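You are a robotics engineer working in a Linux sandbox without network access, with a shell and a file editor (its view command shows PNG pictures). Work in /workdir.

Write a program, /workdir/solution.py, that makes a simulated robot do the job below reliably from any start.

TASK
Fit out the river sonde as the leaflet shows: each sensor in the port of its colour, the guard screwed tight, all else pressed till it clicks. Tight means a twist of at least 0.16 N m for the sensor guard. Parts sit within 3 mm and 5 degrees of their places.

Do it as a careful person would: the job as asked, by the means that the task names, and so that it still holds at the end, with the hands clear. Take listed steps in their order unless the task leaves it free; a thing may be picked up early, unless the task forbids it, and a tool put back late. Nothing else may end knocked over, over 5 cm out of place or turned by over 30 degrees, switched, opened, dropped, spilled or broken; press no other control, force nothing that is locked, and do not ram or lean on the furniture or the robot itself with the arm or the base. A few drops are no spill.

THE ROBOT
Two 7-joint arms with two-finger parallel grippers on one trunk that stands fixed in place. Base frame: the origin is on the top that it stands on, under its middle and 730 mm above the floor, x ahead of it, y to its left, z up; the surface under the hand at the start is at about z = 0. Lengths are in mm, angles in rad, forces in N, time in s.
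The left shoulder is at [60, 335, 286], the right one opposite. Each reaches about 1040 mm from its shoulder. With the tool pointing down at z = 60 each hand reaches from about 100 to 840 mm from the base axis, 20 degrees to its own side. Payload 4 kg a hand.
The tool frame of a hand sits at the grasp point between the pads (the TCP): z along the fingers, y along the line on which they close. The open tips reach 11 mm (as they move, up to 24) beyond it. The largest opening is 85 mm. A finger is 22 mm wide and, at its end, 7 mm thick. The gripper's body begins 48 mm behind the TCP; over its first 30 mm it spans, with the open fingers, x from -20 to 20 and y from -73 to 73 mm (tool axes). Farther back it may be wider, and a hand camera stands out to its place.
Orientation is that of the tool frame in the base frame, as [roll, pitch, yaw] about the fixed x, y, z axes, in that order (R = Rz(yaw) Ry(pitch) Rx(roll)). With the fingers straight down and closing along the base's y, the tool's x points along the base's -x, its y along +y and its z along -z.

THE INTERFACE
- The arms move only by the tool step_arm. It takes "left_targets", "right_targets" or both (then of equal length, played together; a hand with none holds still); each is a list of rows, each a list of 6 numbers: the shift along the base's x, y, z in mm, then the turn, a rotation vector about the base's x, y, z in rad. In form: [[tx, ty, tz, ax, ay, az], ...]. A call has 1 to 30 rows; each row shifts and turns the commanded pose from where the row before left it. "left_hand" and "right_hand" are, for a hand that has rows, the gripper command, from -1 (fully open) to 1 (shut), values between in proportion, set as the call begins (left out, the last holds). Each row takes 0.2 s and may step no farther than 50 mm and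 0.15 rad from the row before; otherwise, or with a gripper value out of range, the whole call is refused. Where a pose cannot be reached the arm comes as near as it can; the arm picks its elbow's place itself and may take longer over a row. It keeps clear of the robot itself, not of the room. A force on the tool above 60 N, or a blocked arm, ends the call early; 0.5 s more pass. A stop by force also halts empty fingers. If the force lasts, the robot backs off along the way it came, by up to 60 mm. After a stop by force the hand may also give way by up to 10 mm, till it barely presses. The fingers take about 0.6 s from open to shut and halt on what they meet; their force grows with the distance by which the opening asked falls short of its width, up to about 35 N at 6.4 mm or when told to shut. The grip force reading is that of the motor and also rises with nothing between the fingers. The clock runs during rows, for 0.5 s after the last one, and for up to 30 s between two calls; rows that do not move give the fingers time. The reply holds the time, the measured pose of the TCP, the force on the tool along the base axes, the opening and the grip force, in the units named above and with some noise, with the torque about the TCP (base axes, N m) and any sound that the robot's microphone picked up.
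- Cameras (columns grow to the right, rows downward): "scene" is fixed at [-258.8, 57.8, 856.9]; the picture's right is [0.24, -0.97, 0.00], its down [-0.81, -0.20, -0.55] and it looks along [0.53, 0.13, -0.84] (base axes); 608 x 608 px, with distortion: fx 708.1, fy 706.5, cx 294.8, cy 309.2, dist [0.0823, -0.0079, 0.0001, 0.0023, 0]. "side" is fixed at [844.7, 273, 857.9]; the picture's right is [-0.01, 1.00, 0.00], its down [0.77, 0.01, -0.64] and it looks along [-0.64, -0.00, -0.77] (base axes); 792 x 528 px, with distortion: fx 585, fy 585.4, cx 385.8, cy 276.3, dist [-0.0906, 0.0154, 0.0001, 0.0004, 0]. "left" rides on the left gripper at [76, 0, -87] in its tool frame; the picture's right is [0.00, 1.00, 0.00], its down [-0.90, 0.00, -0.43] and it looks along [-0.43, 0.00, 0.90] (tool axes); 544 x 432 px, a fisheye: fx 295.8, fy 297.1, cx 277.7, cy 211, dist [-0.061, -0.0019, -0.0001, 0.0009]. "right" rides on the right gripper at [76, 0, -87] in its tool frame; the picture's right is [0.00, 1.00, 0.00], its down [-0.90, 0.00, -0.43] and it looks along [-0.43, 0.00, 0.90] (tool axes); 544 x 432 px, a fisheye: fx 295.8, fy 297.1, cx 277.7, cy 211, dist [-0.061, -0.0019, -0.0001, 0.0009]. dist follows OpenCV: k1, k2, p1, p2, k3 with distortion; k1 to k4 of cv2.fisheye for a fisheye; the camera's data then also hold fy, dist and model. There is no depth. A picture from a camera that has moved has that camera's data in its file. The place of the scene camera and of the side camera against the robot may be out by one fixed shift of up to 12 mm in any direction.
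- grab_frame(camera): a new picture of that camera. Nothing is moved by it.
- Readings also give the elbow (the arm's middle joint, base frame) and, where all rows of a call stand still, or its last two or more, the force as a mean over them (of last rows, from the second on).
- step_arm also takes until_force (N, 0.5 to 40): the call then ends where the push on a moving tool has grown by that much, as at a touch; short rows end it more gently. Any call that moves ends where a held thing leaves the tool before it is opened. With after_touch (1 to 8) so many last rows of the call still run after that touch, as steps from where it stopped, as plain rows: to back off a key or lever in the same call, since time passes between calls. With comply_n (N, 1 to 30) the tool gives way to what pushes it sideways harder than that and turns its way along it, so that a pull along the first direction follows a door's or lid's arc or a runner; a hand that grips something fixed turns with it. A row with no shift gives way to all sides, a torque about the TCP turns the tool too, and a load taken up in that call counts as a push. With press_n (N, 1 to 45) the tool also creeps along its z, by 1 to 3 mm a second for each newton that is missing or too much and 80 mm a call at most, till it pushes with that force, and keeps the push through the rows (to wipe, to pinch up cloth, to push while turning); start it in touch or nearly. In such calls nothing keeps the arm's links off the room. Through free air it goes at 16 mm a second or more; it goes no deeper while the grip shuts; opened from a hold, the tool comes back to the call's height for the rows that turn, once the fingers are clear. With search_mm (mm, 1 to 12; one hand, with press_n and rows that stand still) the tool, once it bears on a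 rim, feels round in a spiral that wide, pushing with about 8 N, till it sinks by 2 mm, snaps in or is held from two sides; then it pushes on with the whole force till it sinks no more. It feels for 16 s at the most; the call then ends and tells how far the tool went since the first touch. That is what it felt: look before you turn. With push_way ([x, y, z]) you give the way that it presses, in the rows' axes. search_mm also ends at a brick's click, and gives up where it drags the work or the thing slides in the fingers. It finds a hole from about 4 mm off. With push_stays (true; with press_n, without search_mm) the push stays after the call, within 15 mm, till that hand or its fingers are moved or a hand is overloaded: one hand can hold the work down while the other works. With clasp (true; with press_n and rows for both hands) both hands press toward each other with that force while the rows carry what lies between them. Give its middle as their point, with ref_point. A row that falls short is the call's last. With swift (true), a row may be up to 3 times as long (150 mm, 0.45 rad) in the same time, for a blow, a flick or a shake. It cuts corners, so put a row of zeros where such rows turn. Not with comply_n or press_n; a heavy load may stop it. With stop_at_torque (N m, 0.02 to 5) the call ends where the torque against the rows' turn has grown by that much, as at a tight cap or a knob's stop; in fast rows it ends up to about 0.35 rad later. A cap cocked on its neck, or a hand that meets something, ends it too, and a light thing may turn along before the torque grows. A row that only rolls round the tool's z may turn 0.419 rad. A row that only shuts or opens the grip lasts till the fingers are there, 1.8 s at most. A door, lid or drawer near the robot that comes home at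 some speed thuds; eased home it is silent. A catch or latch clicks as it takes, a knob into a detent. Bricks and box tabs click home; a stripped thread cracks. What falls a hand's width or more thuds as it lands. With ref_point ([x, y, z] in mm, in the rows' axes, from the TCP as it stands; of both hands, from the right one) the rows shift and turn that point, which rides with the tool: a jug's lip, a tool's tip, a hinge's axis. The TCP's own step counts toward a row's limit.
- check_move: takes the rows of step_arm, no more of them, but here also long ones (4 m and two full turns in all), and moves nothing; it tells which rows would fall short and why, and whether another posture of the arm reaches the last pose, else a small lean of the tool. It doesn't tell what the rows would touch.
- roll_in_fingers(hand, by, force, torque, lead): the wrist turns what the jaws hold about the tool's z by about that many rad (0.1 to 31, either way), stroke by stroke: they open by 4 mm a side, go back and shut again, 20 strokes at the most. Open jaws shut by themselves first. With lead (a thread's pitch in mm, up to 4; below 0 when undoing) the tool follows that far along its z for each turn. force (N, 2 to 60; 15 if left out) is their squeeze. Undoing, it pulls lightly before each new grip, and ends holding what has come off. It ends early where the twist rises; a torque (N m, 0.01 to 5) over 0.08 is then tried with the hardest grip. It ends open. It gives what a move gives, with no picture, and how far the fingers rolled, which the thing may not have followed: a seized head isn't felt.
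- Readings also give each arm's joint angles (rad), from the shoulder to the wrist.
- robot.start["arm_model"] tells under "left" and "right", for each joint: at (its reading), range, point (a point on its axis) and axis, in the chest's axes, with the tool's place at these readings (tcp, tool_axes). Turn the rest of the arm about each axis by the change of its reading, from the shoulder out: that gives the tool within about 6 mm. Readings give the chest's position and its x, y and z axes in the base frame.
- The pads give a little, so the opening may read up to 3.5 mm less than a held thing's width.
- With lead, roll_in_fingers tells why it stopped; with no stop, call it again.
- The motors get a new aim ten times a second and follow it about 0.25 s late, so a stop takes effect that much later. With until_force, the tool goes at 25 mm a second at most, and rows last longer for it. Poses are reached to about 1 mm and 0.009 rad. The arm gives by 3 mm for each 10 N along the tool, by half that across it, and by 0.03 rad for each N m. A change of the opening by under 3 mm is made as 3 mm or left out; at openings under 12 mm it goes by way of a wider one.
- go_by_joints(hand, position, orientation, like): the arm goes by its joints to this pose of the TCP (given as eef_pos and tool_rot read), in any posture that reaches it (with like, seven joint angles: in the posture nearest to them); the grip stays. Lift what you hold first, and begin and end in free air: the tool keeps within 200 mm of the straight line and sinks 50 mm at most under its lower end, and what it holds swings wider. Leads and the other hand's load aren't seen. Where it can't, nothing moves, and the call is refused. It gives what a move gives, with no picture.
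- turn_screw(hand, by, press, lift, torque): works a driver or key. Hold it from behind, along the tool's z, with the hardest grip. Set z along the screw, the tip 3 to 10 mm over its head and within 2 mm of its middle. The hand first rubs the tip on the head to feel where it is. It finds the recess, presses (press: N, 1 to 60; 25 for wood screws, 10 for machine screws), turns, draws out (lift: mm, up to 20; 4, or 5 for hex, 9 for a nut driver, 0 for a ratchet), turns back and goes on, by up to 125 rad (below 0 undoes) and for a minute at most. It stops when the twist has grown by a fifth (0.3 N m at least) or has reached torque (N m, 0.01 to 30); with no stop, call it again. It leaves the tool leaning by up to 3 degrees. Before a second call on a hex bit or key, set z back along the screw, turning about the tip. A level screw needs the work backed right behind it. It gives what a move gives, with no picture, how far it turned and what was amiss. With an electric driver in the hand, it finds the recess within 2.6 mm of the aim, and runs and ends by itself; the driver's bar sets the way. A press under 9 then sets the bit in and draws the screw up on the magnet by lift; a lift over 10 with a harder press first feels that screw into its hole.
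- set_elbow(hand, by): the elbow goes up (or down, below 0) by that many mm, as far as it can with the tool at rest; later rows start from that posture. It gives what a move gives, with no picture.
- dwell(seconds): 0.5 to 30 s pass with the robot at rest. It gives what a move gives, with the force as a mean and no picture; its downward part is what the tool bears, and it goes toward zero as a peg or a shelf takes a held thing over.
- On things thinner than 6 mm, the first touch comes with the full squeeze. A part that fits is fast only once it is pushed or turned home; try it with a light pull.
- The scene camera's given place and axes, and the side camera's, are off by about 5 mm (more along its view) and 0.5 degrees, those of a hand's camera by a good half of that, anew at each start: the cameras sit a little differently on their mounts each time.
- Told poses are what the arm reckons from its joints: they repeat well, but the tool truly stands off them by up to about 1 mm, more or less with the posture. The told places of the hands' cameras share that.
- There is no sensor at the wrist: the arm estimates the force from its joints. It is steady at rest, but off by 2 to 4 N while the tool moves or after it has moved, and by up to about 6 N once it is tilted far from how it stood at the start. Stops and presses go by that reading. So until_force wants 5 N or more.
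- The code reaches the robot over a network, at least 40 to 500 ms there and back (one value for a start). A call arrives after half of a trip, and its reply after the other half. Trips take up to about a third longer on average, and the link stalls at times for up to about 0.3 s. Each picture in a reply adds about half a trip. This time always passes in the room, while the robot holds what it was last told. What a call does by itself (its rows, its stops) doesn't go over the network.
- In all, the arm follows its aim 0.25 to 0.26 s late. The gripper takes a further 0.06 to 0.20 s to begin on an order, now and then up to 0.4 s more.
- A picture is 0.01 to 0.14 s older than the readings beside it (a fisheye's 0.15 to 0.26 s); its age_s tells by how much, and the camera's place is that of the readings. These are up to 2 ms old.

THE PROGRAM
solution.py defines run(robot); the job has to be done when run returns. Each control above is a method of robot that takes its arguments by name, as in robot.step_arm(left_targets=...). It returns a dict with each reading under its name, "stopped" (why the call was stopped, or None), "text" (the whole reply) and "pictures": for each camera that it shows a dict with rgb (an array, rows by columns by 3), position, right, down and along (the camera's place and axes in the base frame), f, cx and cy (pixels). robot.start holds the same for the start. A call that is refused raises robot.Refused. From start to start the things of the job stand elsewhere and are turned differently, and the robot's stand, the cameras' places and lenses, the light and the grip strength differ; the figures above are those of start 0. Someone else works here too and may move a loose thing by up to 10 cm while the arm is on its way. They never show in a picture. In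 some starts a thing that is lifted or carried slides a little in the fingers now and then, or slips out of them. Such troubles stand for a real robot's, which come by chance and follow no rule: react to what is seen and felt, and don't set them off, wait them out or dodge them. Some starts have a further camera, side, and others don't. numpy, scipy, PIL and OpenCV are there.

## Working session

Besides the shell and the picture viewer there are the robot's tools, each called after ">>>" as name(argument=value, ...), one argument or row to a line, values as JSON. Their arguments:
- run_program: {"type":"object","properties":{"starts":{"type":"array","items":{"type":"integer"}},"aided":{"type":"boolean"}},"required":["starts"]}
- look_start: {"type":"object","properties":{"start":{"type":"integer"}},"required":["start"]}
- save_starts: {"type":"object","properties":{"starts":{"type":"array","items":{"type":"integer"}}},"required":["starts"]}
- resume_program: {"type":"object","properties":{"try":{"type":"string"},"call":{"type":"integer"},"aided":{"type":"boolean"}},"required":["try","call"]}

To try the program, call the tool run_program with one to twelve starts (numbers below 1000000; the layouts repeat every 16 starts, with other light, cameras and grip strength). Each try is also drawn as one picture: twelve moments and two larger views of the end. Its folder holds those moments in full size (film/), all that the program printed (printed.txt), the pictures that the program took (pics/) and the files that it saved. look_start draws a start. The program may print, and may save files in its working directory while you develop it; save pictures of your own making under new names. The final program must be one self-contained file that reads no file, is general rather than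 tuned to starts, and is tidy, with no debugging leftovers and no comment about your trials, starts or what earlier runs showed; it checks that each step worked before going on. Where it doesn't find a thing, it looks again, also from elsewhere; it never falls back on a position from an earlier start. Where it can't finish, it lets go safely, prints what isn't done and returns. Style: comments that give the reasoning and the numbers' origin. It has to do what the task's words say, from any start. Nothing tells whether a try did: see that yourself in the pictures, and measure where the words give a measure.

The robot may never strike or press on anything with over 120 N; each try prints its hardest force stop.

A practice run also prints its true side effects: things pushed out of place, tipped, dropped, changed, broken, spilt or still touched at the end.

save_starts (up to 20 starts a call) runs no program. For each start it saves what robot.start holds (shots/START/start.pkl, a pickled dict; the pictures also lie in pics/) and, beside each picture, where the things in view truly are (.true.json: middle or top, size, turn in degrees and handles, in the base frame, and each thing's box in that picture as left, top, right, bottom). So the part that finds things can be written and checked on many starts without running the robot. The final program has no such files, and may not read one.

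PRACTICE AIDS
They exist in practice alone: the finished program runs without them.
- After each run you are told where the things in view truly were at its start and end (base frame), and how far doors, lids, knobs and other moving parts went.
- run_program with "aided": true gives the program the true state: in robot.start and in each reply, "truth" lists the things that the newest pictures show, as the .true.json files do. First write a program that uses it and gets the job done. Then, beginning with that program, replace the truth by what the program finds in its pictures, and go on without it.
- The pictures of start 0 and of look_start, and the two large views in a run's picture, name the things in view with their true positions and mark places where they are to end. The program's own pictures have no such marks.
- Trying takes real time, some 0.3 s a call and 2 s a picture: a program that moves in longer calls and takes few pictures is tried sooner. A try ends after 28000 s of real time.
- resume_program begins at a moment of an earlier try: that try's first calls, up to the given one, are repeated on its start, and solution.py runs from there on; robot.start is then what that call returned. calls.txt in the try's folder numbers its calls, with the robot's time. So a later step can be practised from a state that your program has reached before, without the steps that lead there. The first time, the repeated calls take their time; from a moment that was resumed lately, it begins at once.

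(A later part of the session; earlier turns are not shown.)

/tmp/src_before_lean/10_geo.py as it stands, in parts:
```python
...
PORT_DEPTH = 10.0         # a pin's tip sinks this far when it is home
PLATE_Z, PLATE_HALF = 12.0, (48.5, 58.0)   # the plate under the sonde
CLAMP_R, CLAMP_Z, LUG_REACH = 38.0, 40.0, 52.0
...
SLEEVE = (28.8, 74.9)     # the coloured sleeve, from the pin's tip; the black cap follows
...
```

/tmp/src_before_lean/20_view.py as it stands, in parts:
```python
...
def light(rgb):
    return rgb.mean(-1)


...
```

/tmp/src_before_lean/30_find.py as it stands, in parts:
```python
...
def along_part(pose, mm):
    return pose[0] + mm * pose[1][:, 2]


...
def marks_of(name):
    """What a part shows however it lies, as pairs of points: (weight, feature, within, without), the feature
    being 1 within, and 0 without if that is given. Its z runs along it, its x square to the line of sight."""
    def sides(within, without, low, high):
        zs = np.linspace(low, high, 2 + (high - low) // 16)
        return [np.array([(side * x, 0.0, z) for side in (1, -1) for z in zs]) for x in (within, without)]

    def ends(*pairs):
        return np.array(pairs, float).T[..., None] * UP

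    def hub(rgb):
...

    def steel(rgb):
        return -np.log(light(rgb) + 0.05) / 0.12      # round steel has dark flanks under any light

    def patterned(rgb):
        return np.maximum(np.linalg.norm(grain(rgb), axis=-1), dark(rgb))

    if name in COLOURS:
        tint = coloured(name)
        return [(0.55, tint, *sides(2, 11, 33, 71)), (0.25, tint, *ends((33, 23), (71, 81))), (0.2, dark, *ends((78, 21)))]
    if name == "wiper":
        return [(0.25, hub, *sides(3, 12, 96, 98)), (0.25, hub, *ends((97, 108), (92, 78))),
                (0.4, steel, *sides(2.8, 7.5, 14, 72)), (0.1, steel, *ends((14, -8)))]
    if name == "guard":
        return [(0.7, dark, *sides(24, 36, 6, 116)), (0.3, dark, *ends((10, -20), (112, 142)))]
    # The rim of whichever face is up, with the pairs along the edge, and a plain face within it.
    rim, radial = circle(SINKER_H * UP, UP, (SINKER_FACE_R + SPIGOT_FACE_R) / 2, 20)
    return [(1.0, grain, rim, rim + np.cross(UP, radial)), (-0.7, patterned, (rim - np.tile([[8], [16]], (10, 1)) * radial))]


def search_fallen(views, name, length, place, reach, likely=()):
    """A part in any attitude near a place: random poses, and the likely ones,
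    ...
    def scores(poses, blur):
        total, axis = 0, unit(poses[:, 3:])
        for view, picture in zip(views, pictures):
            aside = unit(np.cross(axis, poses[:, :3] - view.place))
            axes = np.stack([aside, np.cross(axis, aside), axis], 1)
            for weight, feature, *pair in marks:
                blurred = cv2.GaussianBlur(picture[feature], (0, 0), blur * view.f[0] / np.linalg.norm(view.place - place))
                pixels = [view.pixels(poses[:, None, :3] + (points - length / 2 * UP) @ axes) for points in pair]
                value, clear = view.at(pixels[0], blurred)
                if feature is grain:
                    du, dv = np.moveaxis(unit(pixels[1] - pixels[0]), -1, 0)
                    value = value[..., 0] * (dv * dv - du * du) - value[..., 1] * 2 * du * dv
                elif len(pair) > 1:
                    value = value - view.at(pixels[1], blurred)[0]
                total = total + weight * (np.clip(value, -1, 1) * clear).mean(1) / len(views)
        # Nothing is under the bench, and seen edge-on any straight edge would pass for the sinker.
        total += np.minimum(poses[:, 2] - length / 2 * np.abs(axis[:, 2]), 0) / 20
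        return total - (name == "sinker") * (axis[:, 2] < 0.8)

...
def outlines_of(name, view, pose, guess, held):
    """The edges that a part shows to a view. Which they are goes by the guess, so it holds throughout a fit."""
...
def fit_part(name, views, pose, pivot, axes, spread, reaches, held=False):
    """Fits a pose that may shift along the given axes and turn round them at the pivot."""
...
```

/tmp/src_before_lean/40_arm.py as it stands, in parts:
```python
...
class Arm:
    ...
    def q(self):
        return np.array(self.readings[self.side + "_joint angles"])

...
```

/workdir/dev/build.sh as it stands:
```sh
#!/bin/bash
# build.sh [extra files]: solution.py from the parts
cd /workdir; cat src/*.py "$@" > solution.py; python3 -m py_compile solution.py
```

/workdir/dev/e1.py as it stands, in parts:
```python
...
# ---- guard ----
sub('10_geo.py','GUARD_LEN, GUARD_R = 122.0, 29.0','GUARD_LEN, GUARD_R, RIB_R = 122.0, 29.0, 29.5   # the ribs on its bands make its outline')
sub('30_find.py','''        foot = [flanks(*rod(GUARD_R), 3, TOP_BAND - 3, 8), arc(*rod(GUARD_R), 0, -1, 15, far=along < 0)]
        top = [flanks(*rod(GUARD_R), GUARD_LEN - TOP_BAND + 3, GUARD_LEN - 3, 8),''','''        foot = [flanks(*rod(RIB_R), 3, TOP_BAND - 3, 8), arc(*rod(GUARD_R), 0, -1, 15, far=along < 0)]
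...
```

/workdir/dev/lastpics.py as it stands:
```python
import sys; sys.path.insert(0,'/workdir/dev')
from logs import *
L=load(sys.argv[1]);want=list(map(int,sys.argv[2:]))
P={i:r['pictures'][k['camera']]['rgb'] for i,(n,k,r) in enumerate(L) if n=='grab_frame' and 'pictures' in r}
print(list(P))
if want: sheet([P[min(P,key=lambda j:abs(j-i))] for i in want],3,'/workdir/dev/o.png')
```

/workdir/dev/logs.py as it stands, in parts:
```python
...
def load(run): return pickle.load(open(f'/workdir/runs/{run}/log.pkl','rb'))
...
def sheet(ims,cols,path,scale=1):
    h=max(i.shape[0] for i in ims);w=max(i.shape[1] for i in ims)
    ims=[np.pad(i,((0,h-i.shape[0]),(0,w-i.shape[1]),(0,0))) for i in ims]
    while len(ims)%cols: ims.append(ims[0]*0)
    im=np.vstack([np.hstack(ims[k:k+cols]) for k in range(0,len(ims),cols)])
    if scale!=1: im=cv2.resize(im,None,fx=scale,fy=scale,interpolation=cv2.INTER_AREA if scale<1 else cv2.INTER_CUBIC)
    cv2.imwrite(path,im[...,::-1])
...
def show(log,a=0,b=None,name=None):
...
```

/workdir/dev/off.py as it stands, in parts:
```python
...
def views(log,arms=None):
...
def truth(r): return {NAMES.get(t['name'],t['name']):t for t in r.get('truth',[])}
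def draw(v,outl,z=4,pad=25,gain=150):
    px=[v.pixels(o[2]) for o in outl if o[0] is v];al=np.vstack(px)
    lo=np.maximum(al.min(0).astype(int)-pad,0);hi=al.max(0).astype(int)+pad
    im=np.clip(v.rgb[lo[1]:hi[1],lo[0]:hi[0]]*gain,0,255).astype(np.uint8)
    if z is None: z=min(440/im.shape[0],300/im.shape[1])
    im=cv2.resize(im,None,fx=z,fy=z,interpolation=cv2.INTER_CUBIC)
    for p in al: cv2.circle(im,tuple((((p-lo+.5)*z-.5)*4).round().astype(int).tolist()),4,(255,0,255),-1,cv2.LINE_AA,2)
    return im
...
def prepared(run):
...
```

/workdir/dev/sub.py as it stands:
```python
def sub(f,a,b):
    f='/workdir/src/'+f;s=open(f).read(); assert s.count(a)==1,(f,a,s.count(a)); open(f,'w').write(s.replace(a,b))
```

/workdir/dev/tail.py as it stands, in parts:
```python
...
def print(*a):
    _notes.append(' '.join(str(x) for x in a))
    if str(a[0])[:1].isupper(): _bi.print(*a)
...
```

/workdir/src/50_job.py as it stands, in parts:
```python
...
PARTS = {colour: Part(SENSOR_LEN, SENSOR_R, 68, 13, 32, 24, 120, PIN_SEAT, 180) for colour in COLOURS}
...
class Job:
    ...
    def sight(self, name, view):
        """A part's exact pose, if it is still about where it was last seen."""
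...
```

```bash
cd /workdir/dev; python3 lastpics.py 027_start8 22 26 30 48 53 57 72 94 98 102 174 196; python3 -c "
from logs import *
L=load('027_start8');show(L,58,73,'turbid');show(L,103,114,'turbid');show(L,184,197,'turbid')"
```

```text
[2, 8, 12, 17, 22, 26, 30, 34, 38, 43, 48, 53, 57, 72, 81, 85, 90, 94, 98, 102, 120, 124, 129, 133, 137, 141, 160, 164, 169, 174, 178, 183, 196]
59 l (21, [18.2, 154.4, 675.6])  -> (382.6, [312.4, 328.7, 806.2], 'F', [-2.2, -1.0, -2.8], 'w', 85.1)   [([279.0, 190.0, 12.0], -89.0, 99)]
61 r (27, [-41.4, 356.8, -692.5]) {'right_hand': 1.0} -> (389.1, [226.6, 170.8, 112.9], 'F', [0.2, 1.4, -2.8], 'w', 0.0)   [([279.0, 190.0, 12.0], -89.0, 99)]
62 r (2, [0.5, 0.5, 1.2])  -> (390.3, [227.2, 171.6, 114.9], 'F', [1.0, 0.8, -2.7], 'w', 0.0)   [([279.0, 190.0, 12.0], -89.0, 99)]
63 r (2, [-0.1, -0.2, -0.5])  -> (391.6, [227.6, 171.3, 114.7], 'F', [0.5, 0.9, -3.4], 'w', 0.0)   [([279.0, 190.0, 12.0], -89.0, 99)]
64 r (2, [-0.2, 0.0, -0.3])  -> (392.8, [227.5, 171.3, 114.7], 'F', [0.4, 0.9, -3.4], 'w', 0.0)   [([279.0, 190.0, 12.0], -89.0, 99)]
65 r (15, [-0.4, 0.0, -72.6]) {'until_force': 8.0} -> (396.5, [226.9, 171.1, 41.2], 'F', [-0.1, 2.0, -0.1], 'w', 0.0)   [([279.0, 190.0, 12.0], -89.0, 99)]
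66 r (16, [0.0, 0.0, -15.0]) {'until_force': 6} -> (400.7, [227.1, 172.1, 31.5], 'F', [0.1, 1.5, -0.7], 'w', 0.0)  stopped in row 16 (right hand): the force on the tool changed by as mu [([278.0, 191.0, 12.0], -92.0, 98)]
67 r (25, [-96.2, -27.4, 0.0]) {'press_n': 8, 'push_way': [0, 0, -1]} -> (406.5, [135.4, 145.7, 26.0], 'F', [4.1, 3.6, 8.3], 'w', 0.0)   [([274.0, 167.0, 14.0], -116.0, 90)]
68 r (8, [0.0, 0.0, 80.0])  -> (408.9, [131.8, 143.4, 101.3], 'F', [1.2, -0.1, -1.3], 'w', 0.0)   [([274.0, 167.0, 14.0], -116.0, 90)]
70 r (4, [13.5, 8.8, 4.2]) {'right_hand': -1.0} -> (411.7, [145.6, 152.1, 105.9], 'F', [-0.7, 1.0, -0.4], 'w', 85.1)   [([274.0, 167.0, 14.0], -116.0, 90)]
71 r (1, [0.0, 0.0, 0.0])  -> (412.7, [145.6, 152.1, 106.1], 'F', [-0.6, 1.0, -0.4], 'w', 85.1)   [([274.0, 167.0, 14.0], -116.0, 90)]
72 look right
104 l (30, [48.1, 150.6, 660.7])  -> (503.2, [312.9, 328.3, 806.9], 'F', [-3.6, 0.4, -1.5], 'w', 85.1)   [([274.0, 167.0, 14.0], -116.0, 90)]
106 r (30, [-50.3, 363.0, -682.4]) {'right_hand': 1.0} -> (510.4, [217.3, 179.0, 125.1], 'F', [-1.5, -0.2, -1.5], 'w', 0.0)   [([274.0, 167.0, 14.0], -116.0, 90)]
107 r (1, [0.0, 0.0, 0.0]) {'right_hand': 1.0} -> (511.3, [217.8, 178.6, 124.8], 'F', [-1.4, -0.3, -1.4], 'w', 0.0)   [([274.0, 167.0, 14.0], -116.0, 90)]
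108 r (2, [0.3, -1.1, -0.7])  -> (512.5, [218.6, 177.4, 123.7], 'F', [-1.6, 0.5, -1.1], 'w', 0.0)   [([274.0, 167.0, 14.0], -116.0, 90)]
109 r (2, [-0.3, 0.1, 0.3])  -> (513.7, [217.3, 177.5, 125.1], 'F', [-0.9, 0.2, -1.8], 'w', 0.0)   [([274.0, 167.0, 14.0], -116.0, 90)]
110 r (2, [0.3, 0.0, -0.4])  -> (514.8, [218.4, 177.2, 123.6], 'F', [-1.1, 0.2, -2.3], 'w', 0.0)   [([274.0, 167.0, 14.0], -116.0, 90)]
111 r (15, [-0.3, 0.3, -71.5]) {'until_force': 8.0} -> (518.6, [218.1, 177.3, 52.5], 'F', [-0.3, 0.4, -1.6], 'w', 0.0)   [([274.0, 167.0, 14.0], -116.0, 90)]
112 r (15, [0.0, 0.0, -14.9]) {'until_force': 6} -> (522.4, [218.3, 177.9, 37.4], 'F', [-0.4, -0.1, -1.0], 'w', 0.0)   [([274.0, 167.0, 14.0], -116.0, 90)]
113 r (3, [0.0, 0.0, 0.0]) {'right_hand': 0.44} -> (523.9, [218.3, 177.9, 37.5], 'F', [-0.4, -0.1, -1.0], 'w', 23.9)   [([276.0, 166.0, 14.0], -115.0, 90)]
185 l (20, [43.6, -5.0, -15.1]) {'left_hand': 1.0} -> (717.6, [316.7, 166.7, 123.8], 'F', [-1.3, -1.6, 1.0], 'w', 0.0)   [([282.0, 164.0, 14.0], -110.0, 90)]
186 l (2, [0.9, 0.0, 0.3])  -> (718.8, [317.9, 166.0, 124.1], 'F', [-1.0, -1.4, 0.2], 'w', 0.0)   [([282.0, 164.0, 14.0], -110.0, 90)]
187 l (2, [-0.2, 0.4, 0.0])  -> (719.9, [317.9, 166.0, 124.1], 'F', [-0.9, -1.5, 0.0], 'w', 0.0)   [([282.0, 164.0, 14.0], -110.0, 90)]
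188 l (2, [-0.1, 0.3, 0.0])  -> (721.1, [317.9, 166.0, 124.1], 'F', [-0.9, -1.4, 0.0], 'w', 0.0)   [([282.0, 164.0, 14.0], -110.0, 90)]
189 l (15, [-0.3, 0.7, -72.0]) {'until_force': 8.0} -> (724.9, [317.5, 166.5, 52.5], 'F', [-1.6, 0.5, -1.0], 'w', 0.0)   [([282.0, 164.0, 14.0], -110.0, 90)]
190 l (15, [0.0, 0.0, -14.9]) {'until_force': 6} -> (728.9, [317.4, 166.7, 40.7], 'F', [-3.2, -0.5, 1.7], 'w', 0.0)  stopped in row 15 (left hand): the force on the tool changed by as muc [([282.0, 164.0, 14.0], -110.0, 90)]
191 l (30, [112.8, -41.0, 0.0]) {'press_n': 8, 'push_way': [0, 0, -1]} -> (735.6, [429.9, 125.3, 26.0], 'F', [-6.9, 0.2, 9.0], 'w', 0.0)   [([289.0, 165.0, 14.0], -117.0, 90)]
192 l (8, [0.0, 0.0, 80.0])  -> (738.0, [432.0, 125.0, 103.7], 'F', [-2.4, -0.9, -1.2], 'w', 0.0)   [([289.0, 165.0, 14.0], -117.0, 90)]
194 l (18, [-21.2, -7.7, 1.8]) {'left_hand': -1.0} -> (743.6, [410.4, 116.8, 105.2], 'F', [-2.3, -1.0, -1.2], 'w', 84.9)   [([289.0, 165.0, 14.0], -117.0, 90)]
195 l (1, [0.0, 0.0, 0.0])  -> (744.6, [410.6, 116.7, 105.4], 'F', [-2.3, -0.9, -1.0], 'w', 84.9)   [([289.0, 165.0, 14.0], -117.0, 90)]
196 look left
```

View /workdir/dev/o.png

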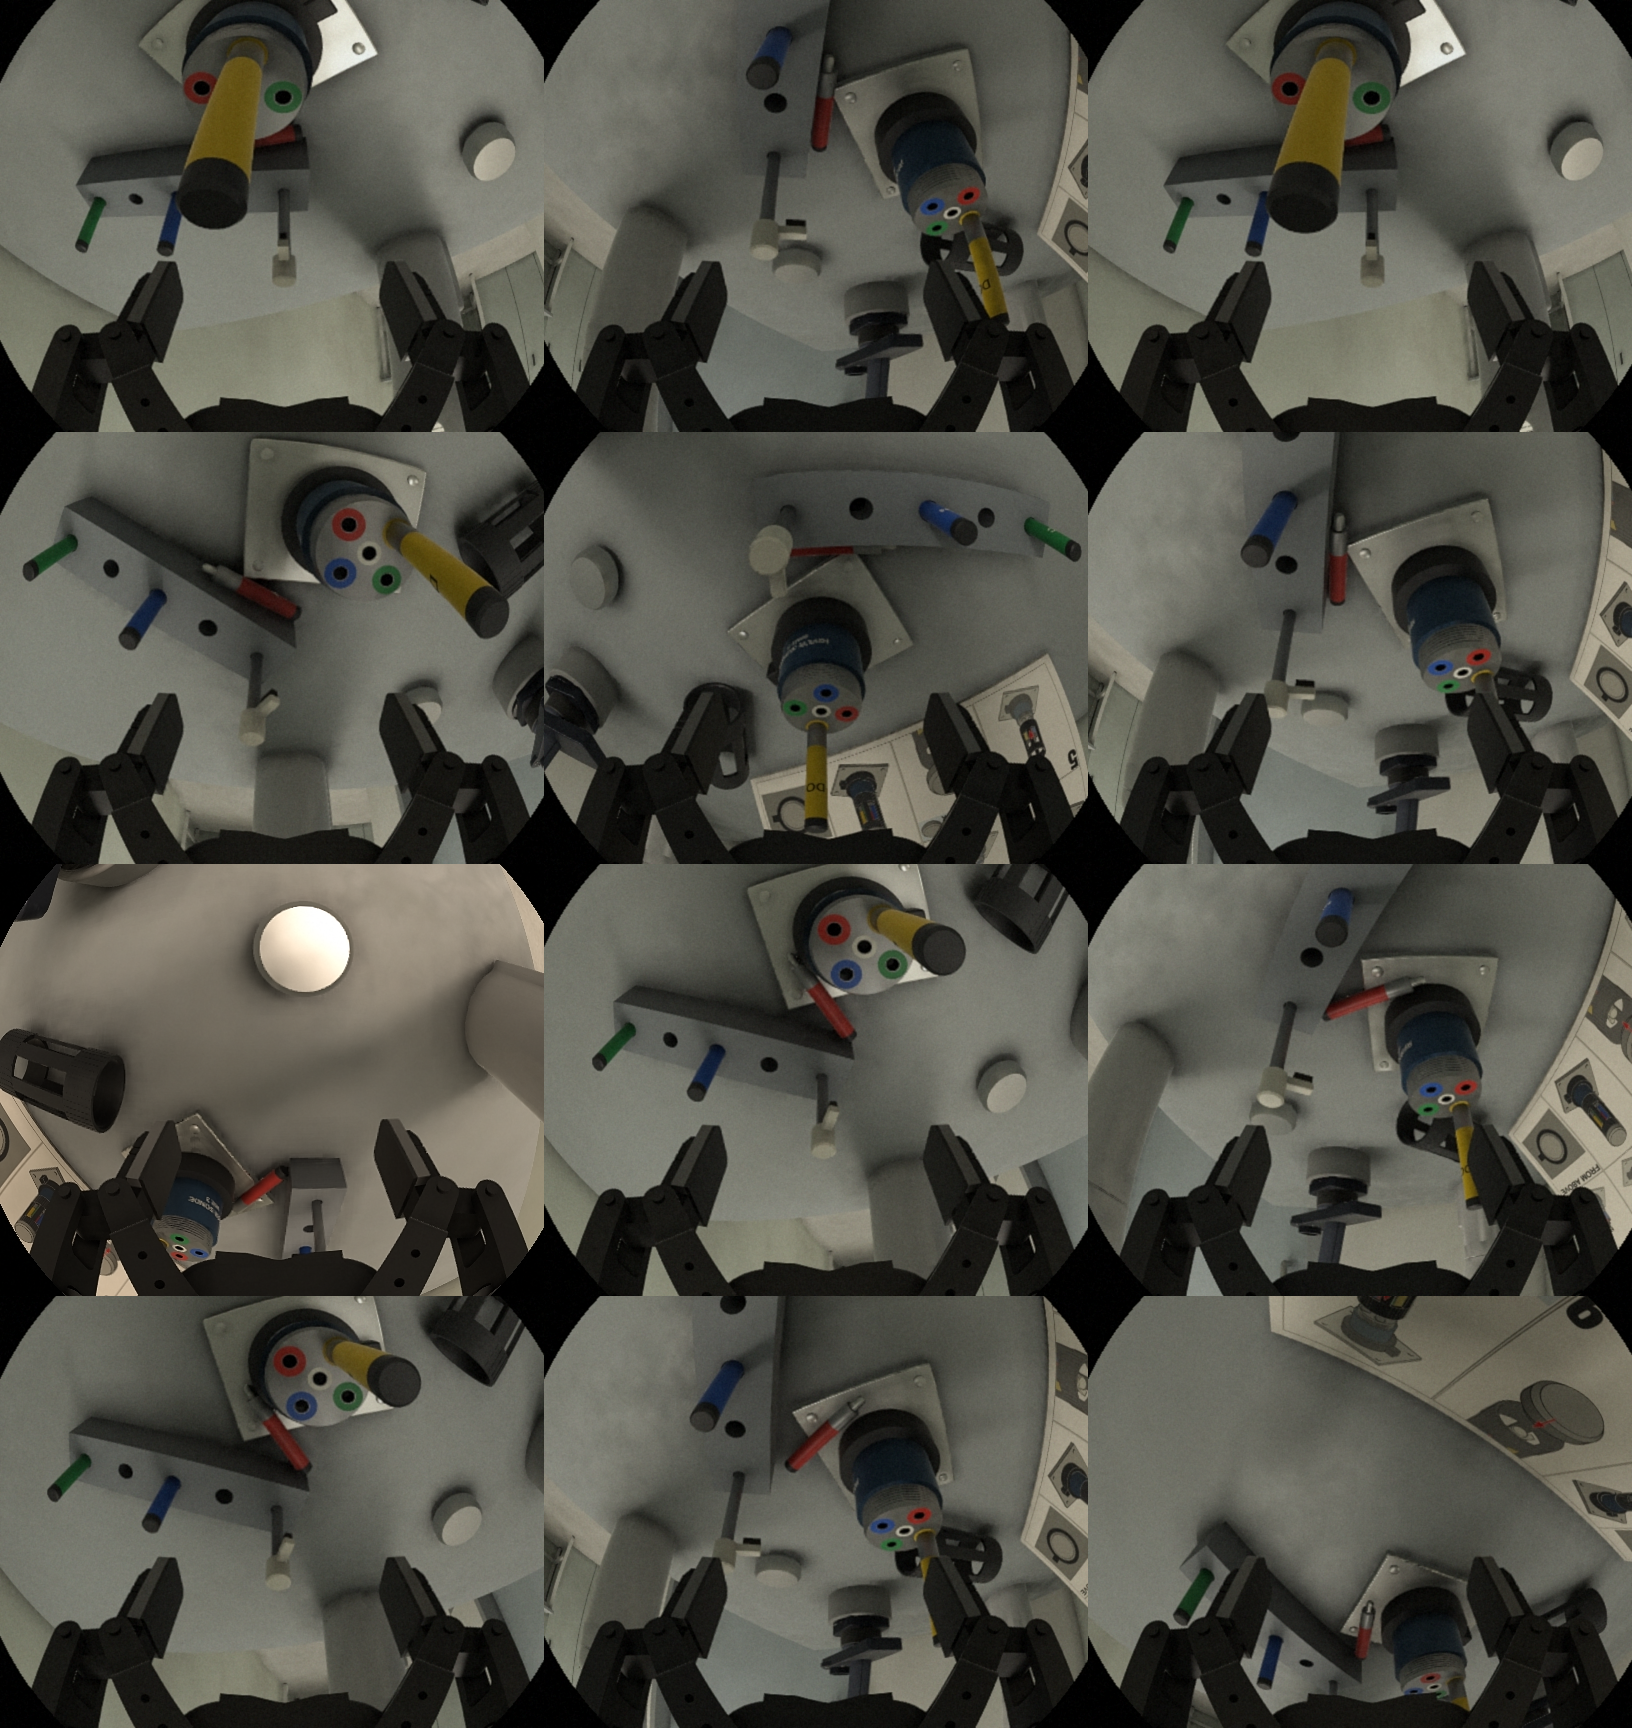

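```bash
cd /workdir/dev; export OMP_NUM_THREADS=1; cat off.py; cat t30.py; ls t*.py
```

```text
import sys,numpy as np,time,types
sys.path[:0]=['/workdir','/workdir/dev']
import solution as S
from logs import *
from scipy.spatial.transform import Rotation as Rot
np.set_printoptions(precision=2,suppress=True,linewidth=170)
class A:
    def __init__(s,side): s.side=side; s.mount=np.zeros(6)
def views(log,arms=None):
    arms=arms or {k:A(k) for k in('left','right')}; out=[]
    st=log[0][2]
    for c,a in arms.items():
        t=st['pictures'][c];a.camera=S.in_hand((np.array(st[c+'_eef_pos']),Rot.from_euler('xyz',st[c+'_tool_rot']).as_matrix()),(t['position'],Rot.from_matrix(np.array([t[k] for k in ("right","down","along")]).T).as_matrix()))
    for i,c,p,rd in pics(log):
        if c not in arms: continue
        a=arms[c]; a.pose=(np.array(rd[c+'_eef_pos']),Rot.from_euler('xyz',rd[c+'_tool_rot']).as_matrix())
        v=S.View(p,a); v.i=i; v.rd=rd; v.raw=p['rgb']; v.truth=truth(log[i][2]); out.append(v)
    return out
NAMES={'optical sensor':'yellow','turbidity sensor':'red','pH sensor':'blue','conductivity sensor':'green','sensor wiper':'wiper','sensor guard':'guard','steel sinker':'sinker','sonde leaflet':'leaflet','sensor holder':'holder'}
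def truth(r): return {NAMES.get(t['name'],t['name']):t for t in r.get('truth',[])}
def draw(v,outl,z=4,pad=25,gain=150):
    px=[v.pixels(o[2]) for o in outl if o[0] is v];al=np.vstack(px)
    lo=np.maximum(al.min(0).astype(int)-pad,0);hi=al.max(0).astype(int)+pad
    im=np.clip(v.rgb[lo[1]:hi[1],lo[0]:hi[0]]*gain,0,255).astype(np.uint8)
    if z is None: z=min(440/im.shape[0],300/im.shape[1])
    im=cv2.resize(im,None,fx=z,fy=z,interpolation=cv2.INTER_CUBIC)
    for p in al: cv2.circle(im,tuple((((p-lo+.5)*z-.5)*4).round().astype(int).tolist()),4,(255,0,255),-1,cv2.LINE_AA,2)
    return im
def calibrated(run,c=None):
    "all views of a run with both cameras calibrated"
    V=views(load(run))
    m=S.search_sonde(S.Area(V[:10],(280,30),(130,200),20,cell=3))[1]
    for side in('left','right'):
        W=[v for v in V[:10] if v.arm.side==side];a=W[0].arm
        s=S.search_sonde(S.Area(W[1:],m[0][:2],15,25,cell=1))[1]
        S.calibrate(a,W[1:],s)
    return V
def episodes(V):
    "(name, views before the grip, view at the grip, views while held)"
    out=[]
    for k,v in enumerate(V):
        w=v.rd[v.arm.side+'_opening'];w0=V[k-1].rd[V[k-1].arm.side+'_opening']
        if k>11 and V[k-1].arm is v.arm and w<w0-10 and w<60 and v.tool[0][2]<V[k-1].tool[0][2]-20 and v.tool[0][2]<125 and (w<16 or w>50):
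            held=[]
            for u in V[k+1:]:
                if u.arm is not v.arm or abs(u.rd[u.arm.side+'_opening']-w)>3.5: break
                held.append(u)
            T={**V[k-2].truth,**V[k-1].truth,**v.truth}
            name=min((n for n in T if n in S.PARTS),key=lambda n:np.linalg.norm(np.array(T[n]['centre'][:2])-v.tool[0][:2]))
            out.append((name,V[k-2:k],v,held))
    return out
def prepared(run):
    "log, calibrated views, a job with the room"
    L=load(run);V=views(L)
    m=S.search_sonde(S.Area(V[:2]))[1];J=S.Job.__new__(S.Job);J.room=S.Room();J.room.leaflet=S.search_leaflet(S.Area(V[:2],cell=4),m[1])[1]
    for side in('left','right'):
        W=[v for v in V[2:10] if v.arm.side==side];S.calibrate(W[0].arm,W,S.search_sonde(S.Area(W,m[0][:2],20,25,cell=1))[1])
    J.sonde=W[0].arm.sonde
    return L,V,J
"far search for the sinker on recorded views"
from off import *
import pickle,os,sys
def cases():
    out=[]
    for run in sys.argv[1:]:
        L=load(run);V=views(L);N=[l.split() for l in open(f'/workdir/runs/{run}/notes.txt')]
        m=S.search_sonde(S.Area(V[:2]))[1];J=S.Job.__new__(S.Job);J.room=S.Room();J.room.leaflet=S.search_leaflet(S.Area(V[:2],cell=4),m[1])[1]
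        for side in('left','right'):
            W=[v for v in V[2:10] if v.arm.side==side];S.calibrate(W[0].arm,W,S.search_sonde(S.Area(W,m[0][:2],20,25,cell=1))[1])
        for k,l in enumerate(N):
            if l[1:3]==['far','sinker'] and N[k-1][1]=='stock':
                W=[J.masked(v) for v in V if v.i<=int(l[0])][-3:]
                t=[v.truth['sinker'] for v in V if v.i>=W[0].i and 'sinker' in v.truth][0]
                # where they look
                A=sum(np.eye(3)-np.outer(d,d) for v in W for d in [v.tool[1]@[-np.sin(12*S.DEG),0,np.cos(12*S.DEG)]])
                place=np.mean([v.tool[0]+v.tool[1]@(S.CAMERA+380*np.array([-np.sin(12*S.DEG),0,np.cos(12*S.DEG)])) for v in W],0)
                out.append((run,l[0],W,t,S.at_height(place,0),W[0].arm.sonde))
    return out
def one(c):
    run,i,W,t,place,sonde=c;c0=np.array(t['centre']);T=time.time();res=[]
    for k in range(3):
        s,p=S.search_fallen(W,'sinker',25,place,220,[(S.at_height(sonde[0],182.5),np.eye(3))]);m=S.along_part(p,12.5)
        res.append('%.2f %s'%(s,'HIT %.0f'%np.linalg.norm(m-c0) if np.linalg.norm(m-c0)<25 else m.round()))
        for v in W: v.hide_ball(m,35)
    return f"{run} {i} tilt {t['tilt']} off {np.abs(c0-place)[:2].max():.0f} {res} {time.time()-T:.0f}s"
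if __name__=='__main__':
    from multiprocessing import Pool
    C=cases()
    def f(k): return one(C[k])
    with Pool(2) as p:
        for r in p.imap(f,range(len(C))): print(r,flush=True)
t1.py
t10.py
t11.py
t12.py
t13.py
t14.py
t15.py
t16.py
t17.py
t18.py
t19.py
t2.py
t20.py
t21.py
t22.py
t23.py
t24.py
t25.py
t26.py
t27.py
t3.py
t30.py
t31.py
t4.py
t5.py
t6.py
t7.py
t8.py
t9.py
tail.py
```

```bash
cd /workdir/dev; export OMP_NUM_THREADS=1; cat > t32.py <<'E'
"close search for fallen rods on recorded views"
from off import *
import re,pickle,os
def cases():
    out=[]
    for run in sorted(glob.glob('/workdir/runs/0[2-9]*')):
        run=run.split('/')[-1]
        try: N=[l.split(None,3) for l in open(f'/workdir/runs/{run}/notes.txt')]
        except: continue
        K=[k for k,l in enumerate(N) if l[1]=='near' and l[2] in S.COLOURS+('wiper',) and N[k-1][1]=='far']
        if not K: continue
        L=load(run);n=int(run[:3])
        if 'arm_model' in L[0][2] and L[0][2]['t']==0: V=prepared(run)[1]
        else:
            B=prepared('024_'+run[4:])[1];V=views(L,{v.arm.side:v.arm for v in B})
        seen=set()
        for k in K:
            l=N[k];name=l[2];W=[v for v in V if int(N[k-1][0])<v.i<=int(l[0])]
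            mid=np.array(re.search(r'\[(.*?)\]',N[k-1][3]).group(1).split(),float)
            t=[v.truth[name] for v in V if v.i>=W[0].i and name in v.truth][:1]
            if not t or np.linalg.norm(mid-t[0]['centre'])>40: continue
            key=(name,tuple(np.round(mid/6)))
            if key in seen: continue
            seen.add(key)
            for v in W: v.rd=v.raw=None
            out.append((run,l[0],name,W,mid,t[0]))
    return out
def one(k):
    run,i,name,W,mid,t=C[k];P=S.PARTS[name]
    s,p=S.search_fallen(W,name,P.length,mid,25,[]);sh,q,_=S.fit_part(name,W,p,S.along_part(p,P.length/2),p[1],[3,3,3,5*S.DEG,5*S.DEG,1e-3],(4,3,2))
    e=np.linalg.norm(S.along_part(q,P.length/2)-t['centre'])
    return f"{run} {i} {name} tilt {t['tilt']} score {s:.2f} share {sh:.2f} err {e:.1f} "+('' if e<4 else 'BAD' if sh>.6 else 'miss')
if __name__=='__main__':
    if not os.path.exists('/tmp/c32.pkl'): pickle.dump(cases(),open('/tmp/c32.pkl','wb'))
    C=pickle.load(open('/tmp/c32.pkl','rb'))
    from multiprocessing import Pool
    with Pool(2) as p:
        for r in p.imap(one,range(len(C))): print(r,flush=True)
E
./build.sh; time python3 t32.py
```

```text
bash:  9872 Killed                     python3 t32.py

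real	7m24.762s
user	1m3.641s
sys	2m49.807s
```

```bash
free -m; cd /workdir; du -sh runs/02[3-7]*/log.pkl | sort -h | tail -8; df -h /workdir | tail -1; ls /tmp/c32.pkl; pgrep -a python | head; sed -n 1,16p dev/logs.py
```

```text
               total        used        free      shared  buff/cache   available
Mem:            3984         272        3799          13          72        3712
Swap:              0           0           0
69M	runs/023_start0/log.pkl
70M	runs/024_start9/log.pkl
76M	runs/025_start53/log.pkl
87M	runs/023_start5/log.pkl
97M	runs/023_start4/log.pkl
142M	runs/024_start8/log.pkl
167M	runs/024_start2/log.pkl
686M	runs/024_start6/log.pkl
/dev/vda        252G  8.6G   73G  11% /
import pickle,glob,numpy as np,cv2
def load(run): return pickle.load(open(f'/workdir/runs/{run}/log.pkl','rb'))
def pics(log):
    "(index, camera, picture, reply with the last readings)"
    out=[];rd={}
    for i,(n,k,r) in enumerate(log):
        rd.update({a:b for a,b in r.items() if a!='pictures'})
        if n=='grab_frame': out.append((i,k['camera'],r['pictures'][k['camera']],dict(rd)))
    return out
def sheet(ims,cols,path,scale=1):
    h=max(i.shape[0] for i in ims);w=max(i.shape[1] for i in ims)
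    ims=[np.pad(i,((0,h-i.shape[0]),(0,w-i.shape[1]),(0,0))) for i in ims]
    while len(ims)%cols: ims.append(ims[0]*0)
    im=np.vstack([np.hstack(ims[k:k+cols]) for k in range(0,len(ims),cols)])
    if scale!=1: im=cv2.resize(im,None,fx=scale,fy=scale,interpolation=cv2.INTER_AREA if scale<1 else cv2.INTER_CUBIC)
    cv2.imwrite(path,im[...,::-1])ls: cannot access '/tmp/c32.pkl': No such file or directory
```

```bash
cd /workdir/dev; export OMP_NUM_THREADS=1; python3 - <<'E'
s=open('off.py').read()
s=s.replace("def views(log,arms=None):","def views(log,arms=None,keep=lambda i:True):").replace("        if c not in arms: continue\n","        if c not in arms or not keep(i): continue\n")
s=s.replace('''def prepared(run):
    "log, calibrated views, a job with the room"
    L=load(run);V=views(L)''','''def prepared(run,keep=lambda i:True):
    "log, calibrated views, a job with the room"
    L=load(run);first=[i for i,(n,k,r) in enumerate(L) if n=='grab_frame'][:10];V=views(L,keep=lambda i:i in first or keep(i))''')
open('off.py','w').write(s)
E
cat > t32.py <<'E'
"close search for fallen rods on recorded views"
from off import *
import re,pickle,os
def cases(run):
    out=[]
    try: N=[l.split(None,3) for l in open(f'/workdir/runs/{run}/notes.txt')]
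    except OSError: return out
    K=[k for k,l in enumerate(N) if len(l)>2 and l[1]=='near' and l[2] in S.COLOURS+('wiper',) and N[k-1][1]=='far']
    if not K or os.path.getsize(f'/workdir/runs/{run}/log.pkl')>3e8: return out
    keep=lambda i:any(int(N[k-1][0])<i<=int(N[k][0]) for k in K)
    if int(run[:3])<26: L,V,_=prepared(run,keep)
    else:
        B=prepared('024_'+run[4:],lambda i:False)[1];L=load(run);V=views(L,{v.arm.side:v.arm for v in B},keep)
    seen=set()
    for k in K:
        l=N[k];name=l[2];W=[v for v in V if int(N[k-1][0])<v.i<=int(l[0])]
        mid=np.array(re.search(r'\[(.*?)\]',N[k-1][3]).group(1).split(),float)
        t=[v.truth[name] for v in W if name in v.truth][:1]
        if not t or np.linalg.norm(mid-t[0]['centre'])>40: continue
        key=(name,tuple(np.round(mid/6)))
        if key in seen: continue
        seen.add(key)
        for v in W: v.rd=v.raw=None
        pickle.dump((run,l[0],name,W,mid,t[0]),open(f'/tmp/c32/{run}_{int(l[0]):04d}.pkl','wb'))
def one(f):
    run,i,name,W,mid,t=pickle.load(open(f,'rb'));P=S.PARTS[name]
    s,p=S.search_fallen(W,name,P.length,mid,25,[]);sh,q,_=S.fit_part(name,W,p,S.along_part(p,P.length/2),p[1],[3,3,3,5*S.DEG,5*S.DEG,1e-3],(4,3,2))
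    e=np.linalg.norm(S.along_part(q,P.length/2)-t['centre'])
    return f"{run} {i} {name} tilt {t['tilt']} score {s:.2f} share {sh:.2f} err {e:.1f} "+('' if e<4 else 'BAD' if sh>.6 else 'miss')
if __name__=='__main__':
    os.makedirs('/tmp/c32',exist_ok=True)
    for run in sys.argv[1:]: cases(run.rstrip('/').split('/')[-1])
    from multiprocessing import Pool
    with Pool(2) as p:
        for r in p.imap(one,sorted(glob.glob('/tmp/c32/*'))): print(r,flush=True)
E
(ulimit -v 3000000; time timeout 500 python3 t32.py ../runs/02[3-7]_*)
```

```text
Traceback (most recent call last):
  File "/workdir/dev/t32.py", line 32, in <module>
    for run in sys.argv[1:]: cases(run.rstrip('/').split('/')[-1])
                             ~~~~~^^^^^^^^^^^^^^^^^^^^^^^^^^^^^^^^
  File "/workdir/dev/t32.py", line 13, in cases
    B=prepared('024_'+run[4:],lambda i:False)[1];L=load(run);V=views(L,{v.arm.side:v.arm for v in B},keep)
                                                               ~~~~~^^^^^^^^^^^^^^^^^^^^^^^^^^^^^^^^^^^^^^
  File "/workdir/dev/off.py", line 13, in views
    t=st['pictures'][c];a.camera=S.in_hand((np.array(st[c+'_eef_pos']),Rot.from_euler('xyz',st[c+'_tool_rot']).as_matrix()),(t['position'],Rot.from_matrix(np.array([t[k] for k in ("right","down","along")]).T).as_matrix()))
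      ~~~~~~~~~~~~~~^^^
KeyError: 'right'

real	0m57.522s
user	0m54.347s
sys	0m2.759s
```

```bash
cd /workdir/dev; export OMP_NUM_THREADS=1; python3 - <<'E'
s=open('off.py').read()
s=s.replace("    for c,a in arms.items():\n        t=st","    for c,a in arms.items():\n        if hasattr(a,'camera'): continue\n        t=st")
open('off.py','w').write(s)
E
(ulimit -v 3000000; time timeout 500 python3 t32.py 027_start8)
```

```text
023_start0 119 red tilt 90 score 0.99 share 0.99 err 1.4 
023_start0 184 red tilt 90 score 1.00 share 0.98 err 1.4 
023_start0 290 green tilt 90 score 0.96 share 0.87 err 1.3 
023_start0 402 green tilt 90 score 0.99 share 0.93 err 1.2 
023_start0 442 green tilt 90 score 0.99 share 0.96 err 1.4 
023_start1 116 red tilt 82 score 0.99 share 0.99 err 1.6 
023_start1 245 green tilt 8 score 0.97 share 0.56 err 7.2 miss
023_start2 120 red tilt 90 score 1.00 share 0.95 err 0.7 
023_start2 241 green tilt 90 score 0.99 share 0.98 err 1.1 
023_start3 117 red tilt 90 score 0.99 share 0.99 err 1.0 
023_start3 242 green tilt 82 score 0.98 share 0.99 err 0.8 
023_start3 472 green tilt 90 score 0.99 share 0.93 err 0.7 
023_start4 125 red tilt 90 score 1.00 share 0.99 err 1.0 
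023_start4 242 green tilt 0 score 0.69 share 0.58 err 4.5 miss
023_start5 126 red tilt 90 score 1.00 share 0.98 err 1.9 
023_start5 248 green tilt 90 score 1.00 share 0.91 err 1.1 
024_start2 118 red tilt 90 score 1.00 share 0.96 err 1.1 
024_start2 321 red tilt 90 score 1.00 share 0.91 err 0.1 
024_start3 114 red tilt 90 score 1.00 share 1.00 err 1.4 
024_start3 258 green tilt 90 score 0.98 share 0.86 err 1.0 
024_start3 378 wiper tilt 88 score 0.85 share 0.38 err 13.4 miss
024_start3 429 wiper tilt 88 score 0.84 share 0.66 err 5.3 BAD
024_start7 127 red tilt 90 score 1.00 share 0.99 err 0.7 
024_start7 282 green tilt 90 score 0.99 share 0.97 err 1.2 
024_start7 393 wiper tilt 88 score 0.88 share 0.59 err 6.7 miss
024_start8 121 red tilt 99 score 0.95 share 0.95 err 22.9 BAD
024_start8 151 red tilt 99 score 0.96 share 0.91 err 0.7 
024_start8 346 red tilt 99 score 0.99 share 0.91 err 0.6 
024_start8 753 red tilt 99 score 0.99 share 0.79 err 0.6 
024_start9 120 red tilt 90 score 1.00 share 0.89 err 0.9 
024_start9 149 red tilt 90 score 1.00 share 0.85 err 1.1 
024_start9 299 red tilt 90 score 1.00 share 0.86 err 1.3 
027_start8 30 red tilt 99 score 0.78 share 0.20 err 28.4 miss
027_start8 57 red tilt 99 score 0.89 share 0.74 err 23.2 BAD
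027_start8 102 red tilt 90 score 0.99 share 0.45 err 27.2 miss
027_start8 141 red tilt 90 score 0.98 share 0.49 err 28.5 miss
027_start8 183 red tilt 90 score 0.98 share 0.91 err 1.2 
real	0m33.968s
user	0m56.678s
sys	0m4.585s
```

```bash
cd /workdir/dev; export OMP_NUM_THREADS=1; cat > /tmp/e.py <<'E'
import sys; sys.path.insert(0,'/workdir/dev')
from sub import sub
sub('30_find.py','''        return [(0.55, tint, *sides(2, 11, 33, 71)), (0.25, tint, *ends((33, 23), (71, 81))), (0.2, dark, *ends((78, 21)))]
''','''        # Its ends are told apart by what adjoins the sleeve: the black cap, or steel.
        cap, neck = np.array([[(x, -5.5, z) for x in (-2, 0, 2)] for z in (SLEEVE[1] + 2.6, SLEEVE[0] - 2.6)])
        return [(0.55, tint, *sides(2, 11, 33, 71)), (0.25, tint, *ends((33, 23), (71, 81))), (0.2, shade(0.7), cap, neck)]
''')
sub('30_find.py','''    def steel(rgb):
        return -np.log(light(rgb) + 0.05) / 0.12      # round steel has dark flanks under any light
''','''    def shade(step):
        return lambda rgb: -np.log(light(rgb) + 0.05) / step
''')
sub('30_find.py','''    if name == "wiper":
        return [(0.25, hub''','''    if name == "wiper":
        steel = shade(0.12)      # round steel has dark flanks under any light
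        return [(0.25, hub''')
sub('30_find.py','''axes = np.stack([aside, np.cross(axis, aside), axis], 1)''','''axes = np.stack([aside, np.cross(aside, axis), axis], 1)''')
sub('30_find.py','''Its z runs along it, its x square to the line of sight."""''','''Its z runs along it, its y away from the eye."""''')
sub('10_geo.py','PLATE_Z, PLATE_HALF = 12.0,','PLATE_Z, PLATE_HALF = 8.0,')
E
python3 /tmp/e.py; ./build.sh; (ulimit -v 3000000; timeout 500 python3 t32.py)
cat > t33.py <<'E'
from t32 import *
ims=[]
for f in sys.argv[1:]:
    run,i,name,W,mid,t=pickle.load(open(f'/tmp/c32/{f}.pkl','rb'));P=S.PARTS[name]
    s,p=S.search_fallen(W,name,P.length,mid,25,[]);sh,q,_=S.fit_part(name,W,p,S.along_part(p,P.length/2),p[1],[3,3,3,5*S.DEG,5*S.DEG,1e-3],(4,3,2))
    print(f,s,sh,S.along_part(p,P.length/2),S.along_part(q,P.length/2),q[1][:,2],t)
    ims+=[draw(v,S.outlines_of(name,v,q,q,False),None) for v in W[:3]]
sheet(ims,5 if len(ims)>12 else 3,'o.png')
E
python3 t33.py 024_start3_0378 024_start3_0429 024_start7_0393 023_start1_0245 023_start4_0242
```

```text
023_start0 119 red tilt 90 score 0.98 share 0.99 err 1.3 
023_start0 184 red tilt 90 score 0.99 share 0.97 err 1.4 
023_start0 290 green tilt 90 score 0.97 share 0.87 err 1.3 
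023_start0 402 green tilt 90 score 1.00 share 0.93 err 1.2 
023_start0 442 green tilt 90 score 0.99 share 0.95 err 1.4 
023_start1 116 red tilt 82 score 0.99 share 0.99 err 1.7 
023_start1 245 green tilt 8 score 0.98 share 0.58 err 7.3 miss
023_start2 120 red tilt 90 score 0.99 share 0.95 err 0.7 
023_start2 241 green tilt 90 score 0.98 share 0.97 err 23.2 BAD
023_start3 117 red tilt 90 score 0.99 share 1.00 err 1.0 
023_start3 242 green tilt 82 score 0.98 share 0.99 err 0.8 
023_start3 472 green tilt 90 score 0.96 share 0.93 err 0.7 
023_start4 125 red tilt 90 score 0.96 share 0.99 err 1.0 
023_start4 242 green tilt 0 score 0.77 share 0.77 err 0.4 
023_start5 126 red tilt 90 score 0.95 share 0.97 err 1.9 
023_start5 248 green tilt 90 score 0.98 share 0.90 err 1.1 
024_start2 118 red tilt 90 score 1.00 share 0.97 err 1.1 
024_start2 321 red tilt 90 score 1.00 share 0.91 err 0.1 
024_start3 114 red tilt 90 score 0.99 share 1.00 err 1.3 
024_start3 258 green tilt 90 score 0.98 share 0.86 err 1.0 
024_start3 378 wiper tilt 88 score 0.85 share 0.38 err 13.4 miss
024_start3 429 wiper tilt 88 score 0.84 share 0.66 err 5.3 BAD
024_start7 127 red tilt 90 score 1.00 share 0.99 err 0.7 
024_start7 282 green tilt 90 score 0.97 share 0.97 err 1.2 
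024_start7 393 wiper tilt 88 score 0.88 share 0.59 err 6.7 miss
024_start8 121 red tilt 99 score 0.98 share 0.67 err 24.1 BAD
024_start8 151 red tilt 99 score 0.92 share 0.91 err 23.2 BAD
024_start8 346 red tilt 99 score 0.93 share 0.91 err 23.2 BAD
024_start8 753 red tilt 99 score 0.92 share 0.75 err 23.2 BAD
024_start9 120 red tilt 90 score 0.99 share 0.90 err 0.8 
024_start9 149 red tilt 90 score 1.00 share 0.88 err 1.1 
024_start9 299 red tilt 90 score 1.00 share 0.87 err 1.3 
027_start8 30 red tilt 99 score 0.75 share 0.12 err 44.9 miss
027_start8 57 red tilt 99 score 0.90 share 0.75 err 23.2 BAD
027_start8 102 red tilt 90 score 0.98 share 0.91 err 1.1 
027_start8 141 red tilt 90 score 0.97 share 0.97 err 1.1 
027_start8 183 red tilt 90 score 0.98 share 0.91 err 1.2 
024_start3_0378 0.8524901 0.3793103448275862 [269.23  11.45   6.22] [270.1   10.53   9.19] [0.77 0.63 0.1 ] {'name': 'sensor wiper', 'centre': [279.0, 2.0, 4.0], 'size': [14.0, 28.0, 102.0], 'yaw': -60.0, 'tilt': 88, 'foot_top_z': [-7.0, 16.0]}
024_start3_0429 0.84054154 0.6551724137931034 [274.94  -1.23   8.76] [275.25   3.69   7.36] [0.71 0.7  0.02] {'name': 'sensor wiper', 'centre': [279.0, 2.0, 4.0], 'size': [14.0, 28.0, 102.0], 'yaw': -60.0, 'tilt': 88, 'foot_top_z': [-7.0, 16.0]}
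024_start7_0393 0.8796846 0.5919540229885057 [410.01 196.87   7.07] [410.05 197.31   3.16] [0.99 0.02 0.1 ] {'name': 'sensor wiper', 'centre': [410.0, 204.0, 4.0], 'size': [14.0, 28.0, 102.0], 'yaw': -78.0, 'tilt': 88, 'foot_top_z': [-7.0, 16.0]}
023_start1_0245 0.9761748128206121 0.5792349726775956 [279.08 260.25  40.87] [279.1 260.5  39.9] [-0.05 -0.13  0.99] {'name': 'conductivity sensor', 'centre': [279.0, 259.0, 47.0], 'size': [12.0, 12.0, 80.0], 'yaw': -57.0, 'tilt': 8, 'foot_top_z': [6.0, 88.0]}
023_start4_0242 0.7701954834412935 0.7704918032786885 [306.15  67.12 110.45] [308.91  69.4  113.82] [ 0.01 -0.    1.  ] {'name': 'conductivity sensor', 'centre': [309.0, 69.0, 114.0], 'size': [12.0, 12.0, 80.0], 'yaw': 140.0, 'tilt': 0, 'foot_top_z': [74.0, 154.0]}
```

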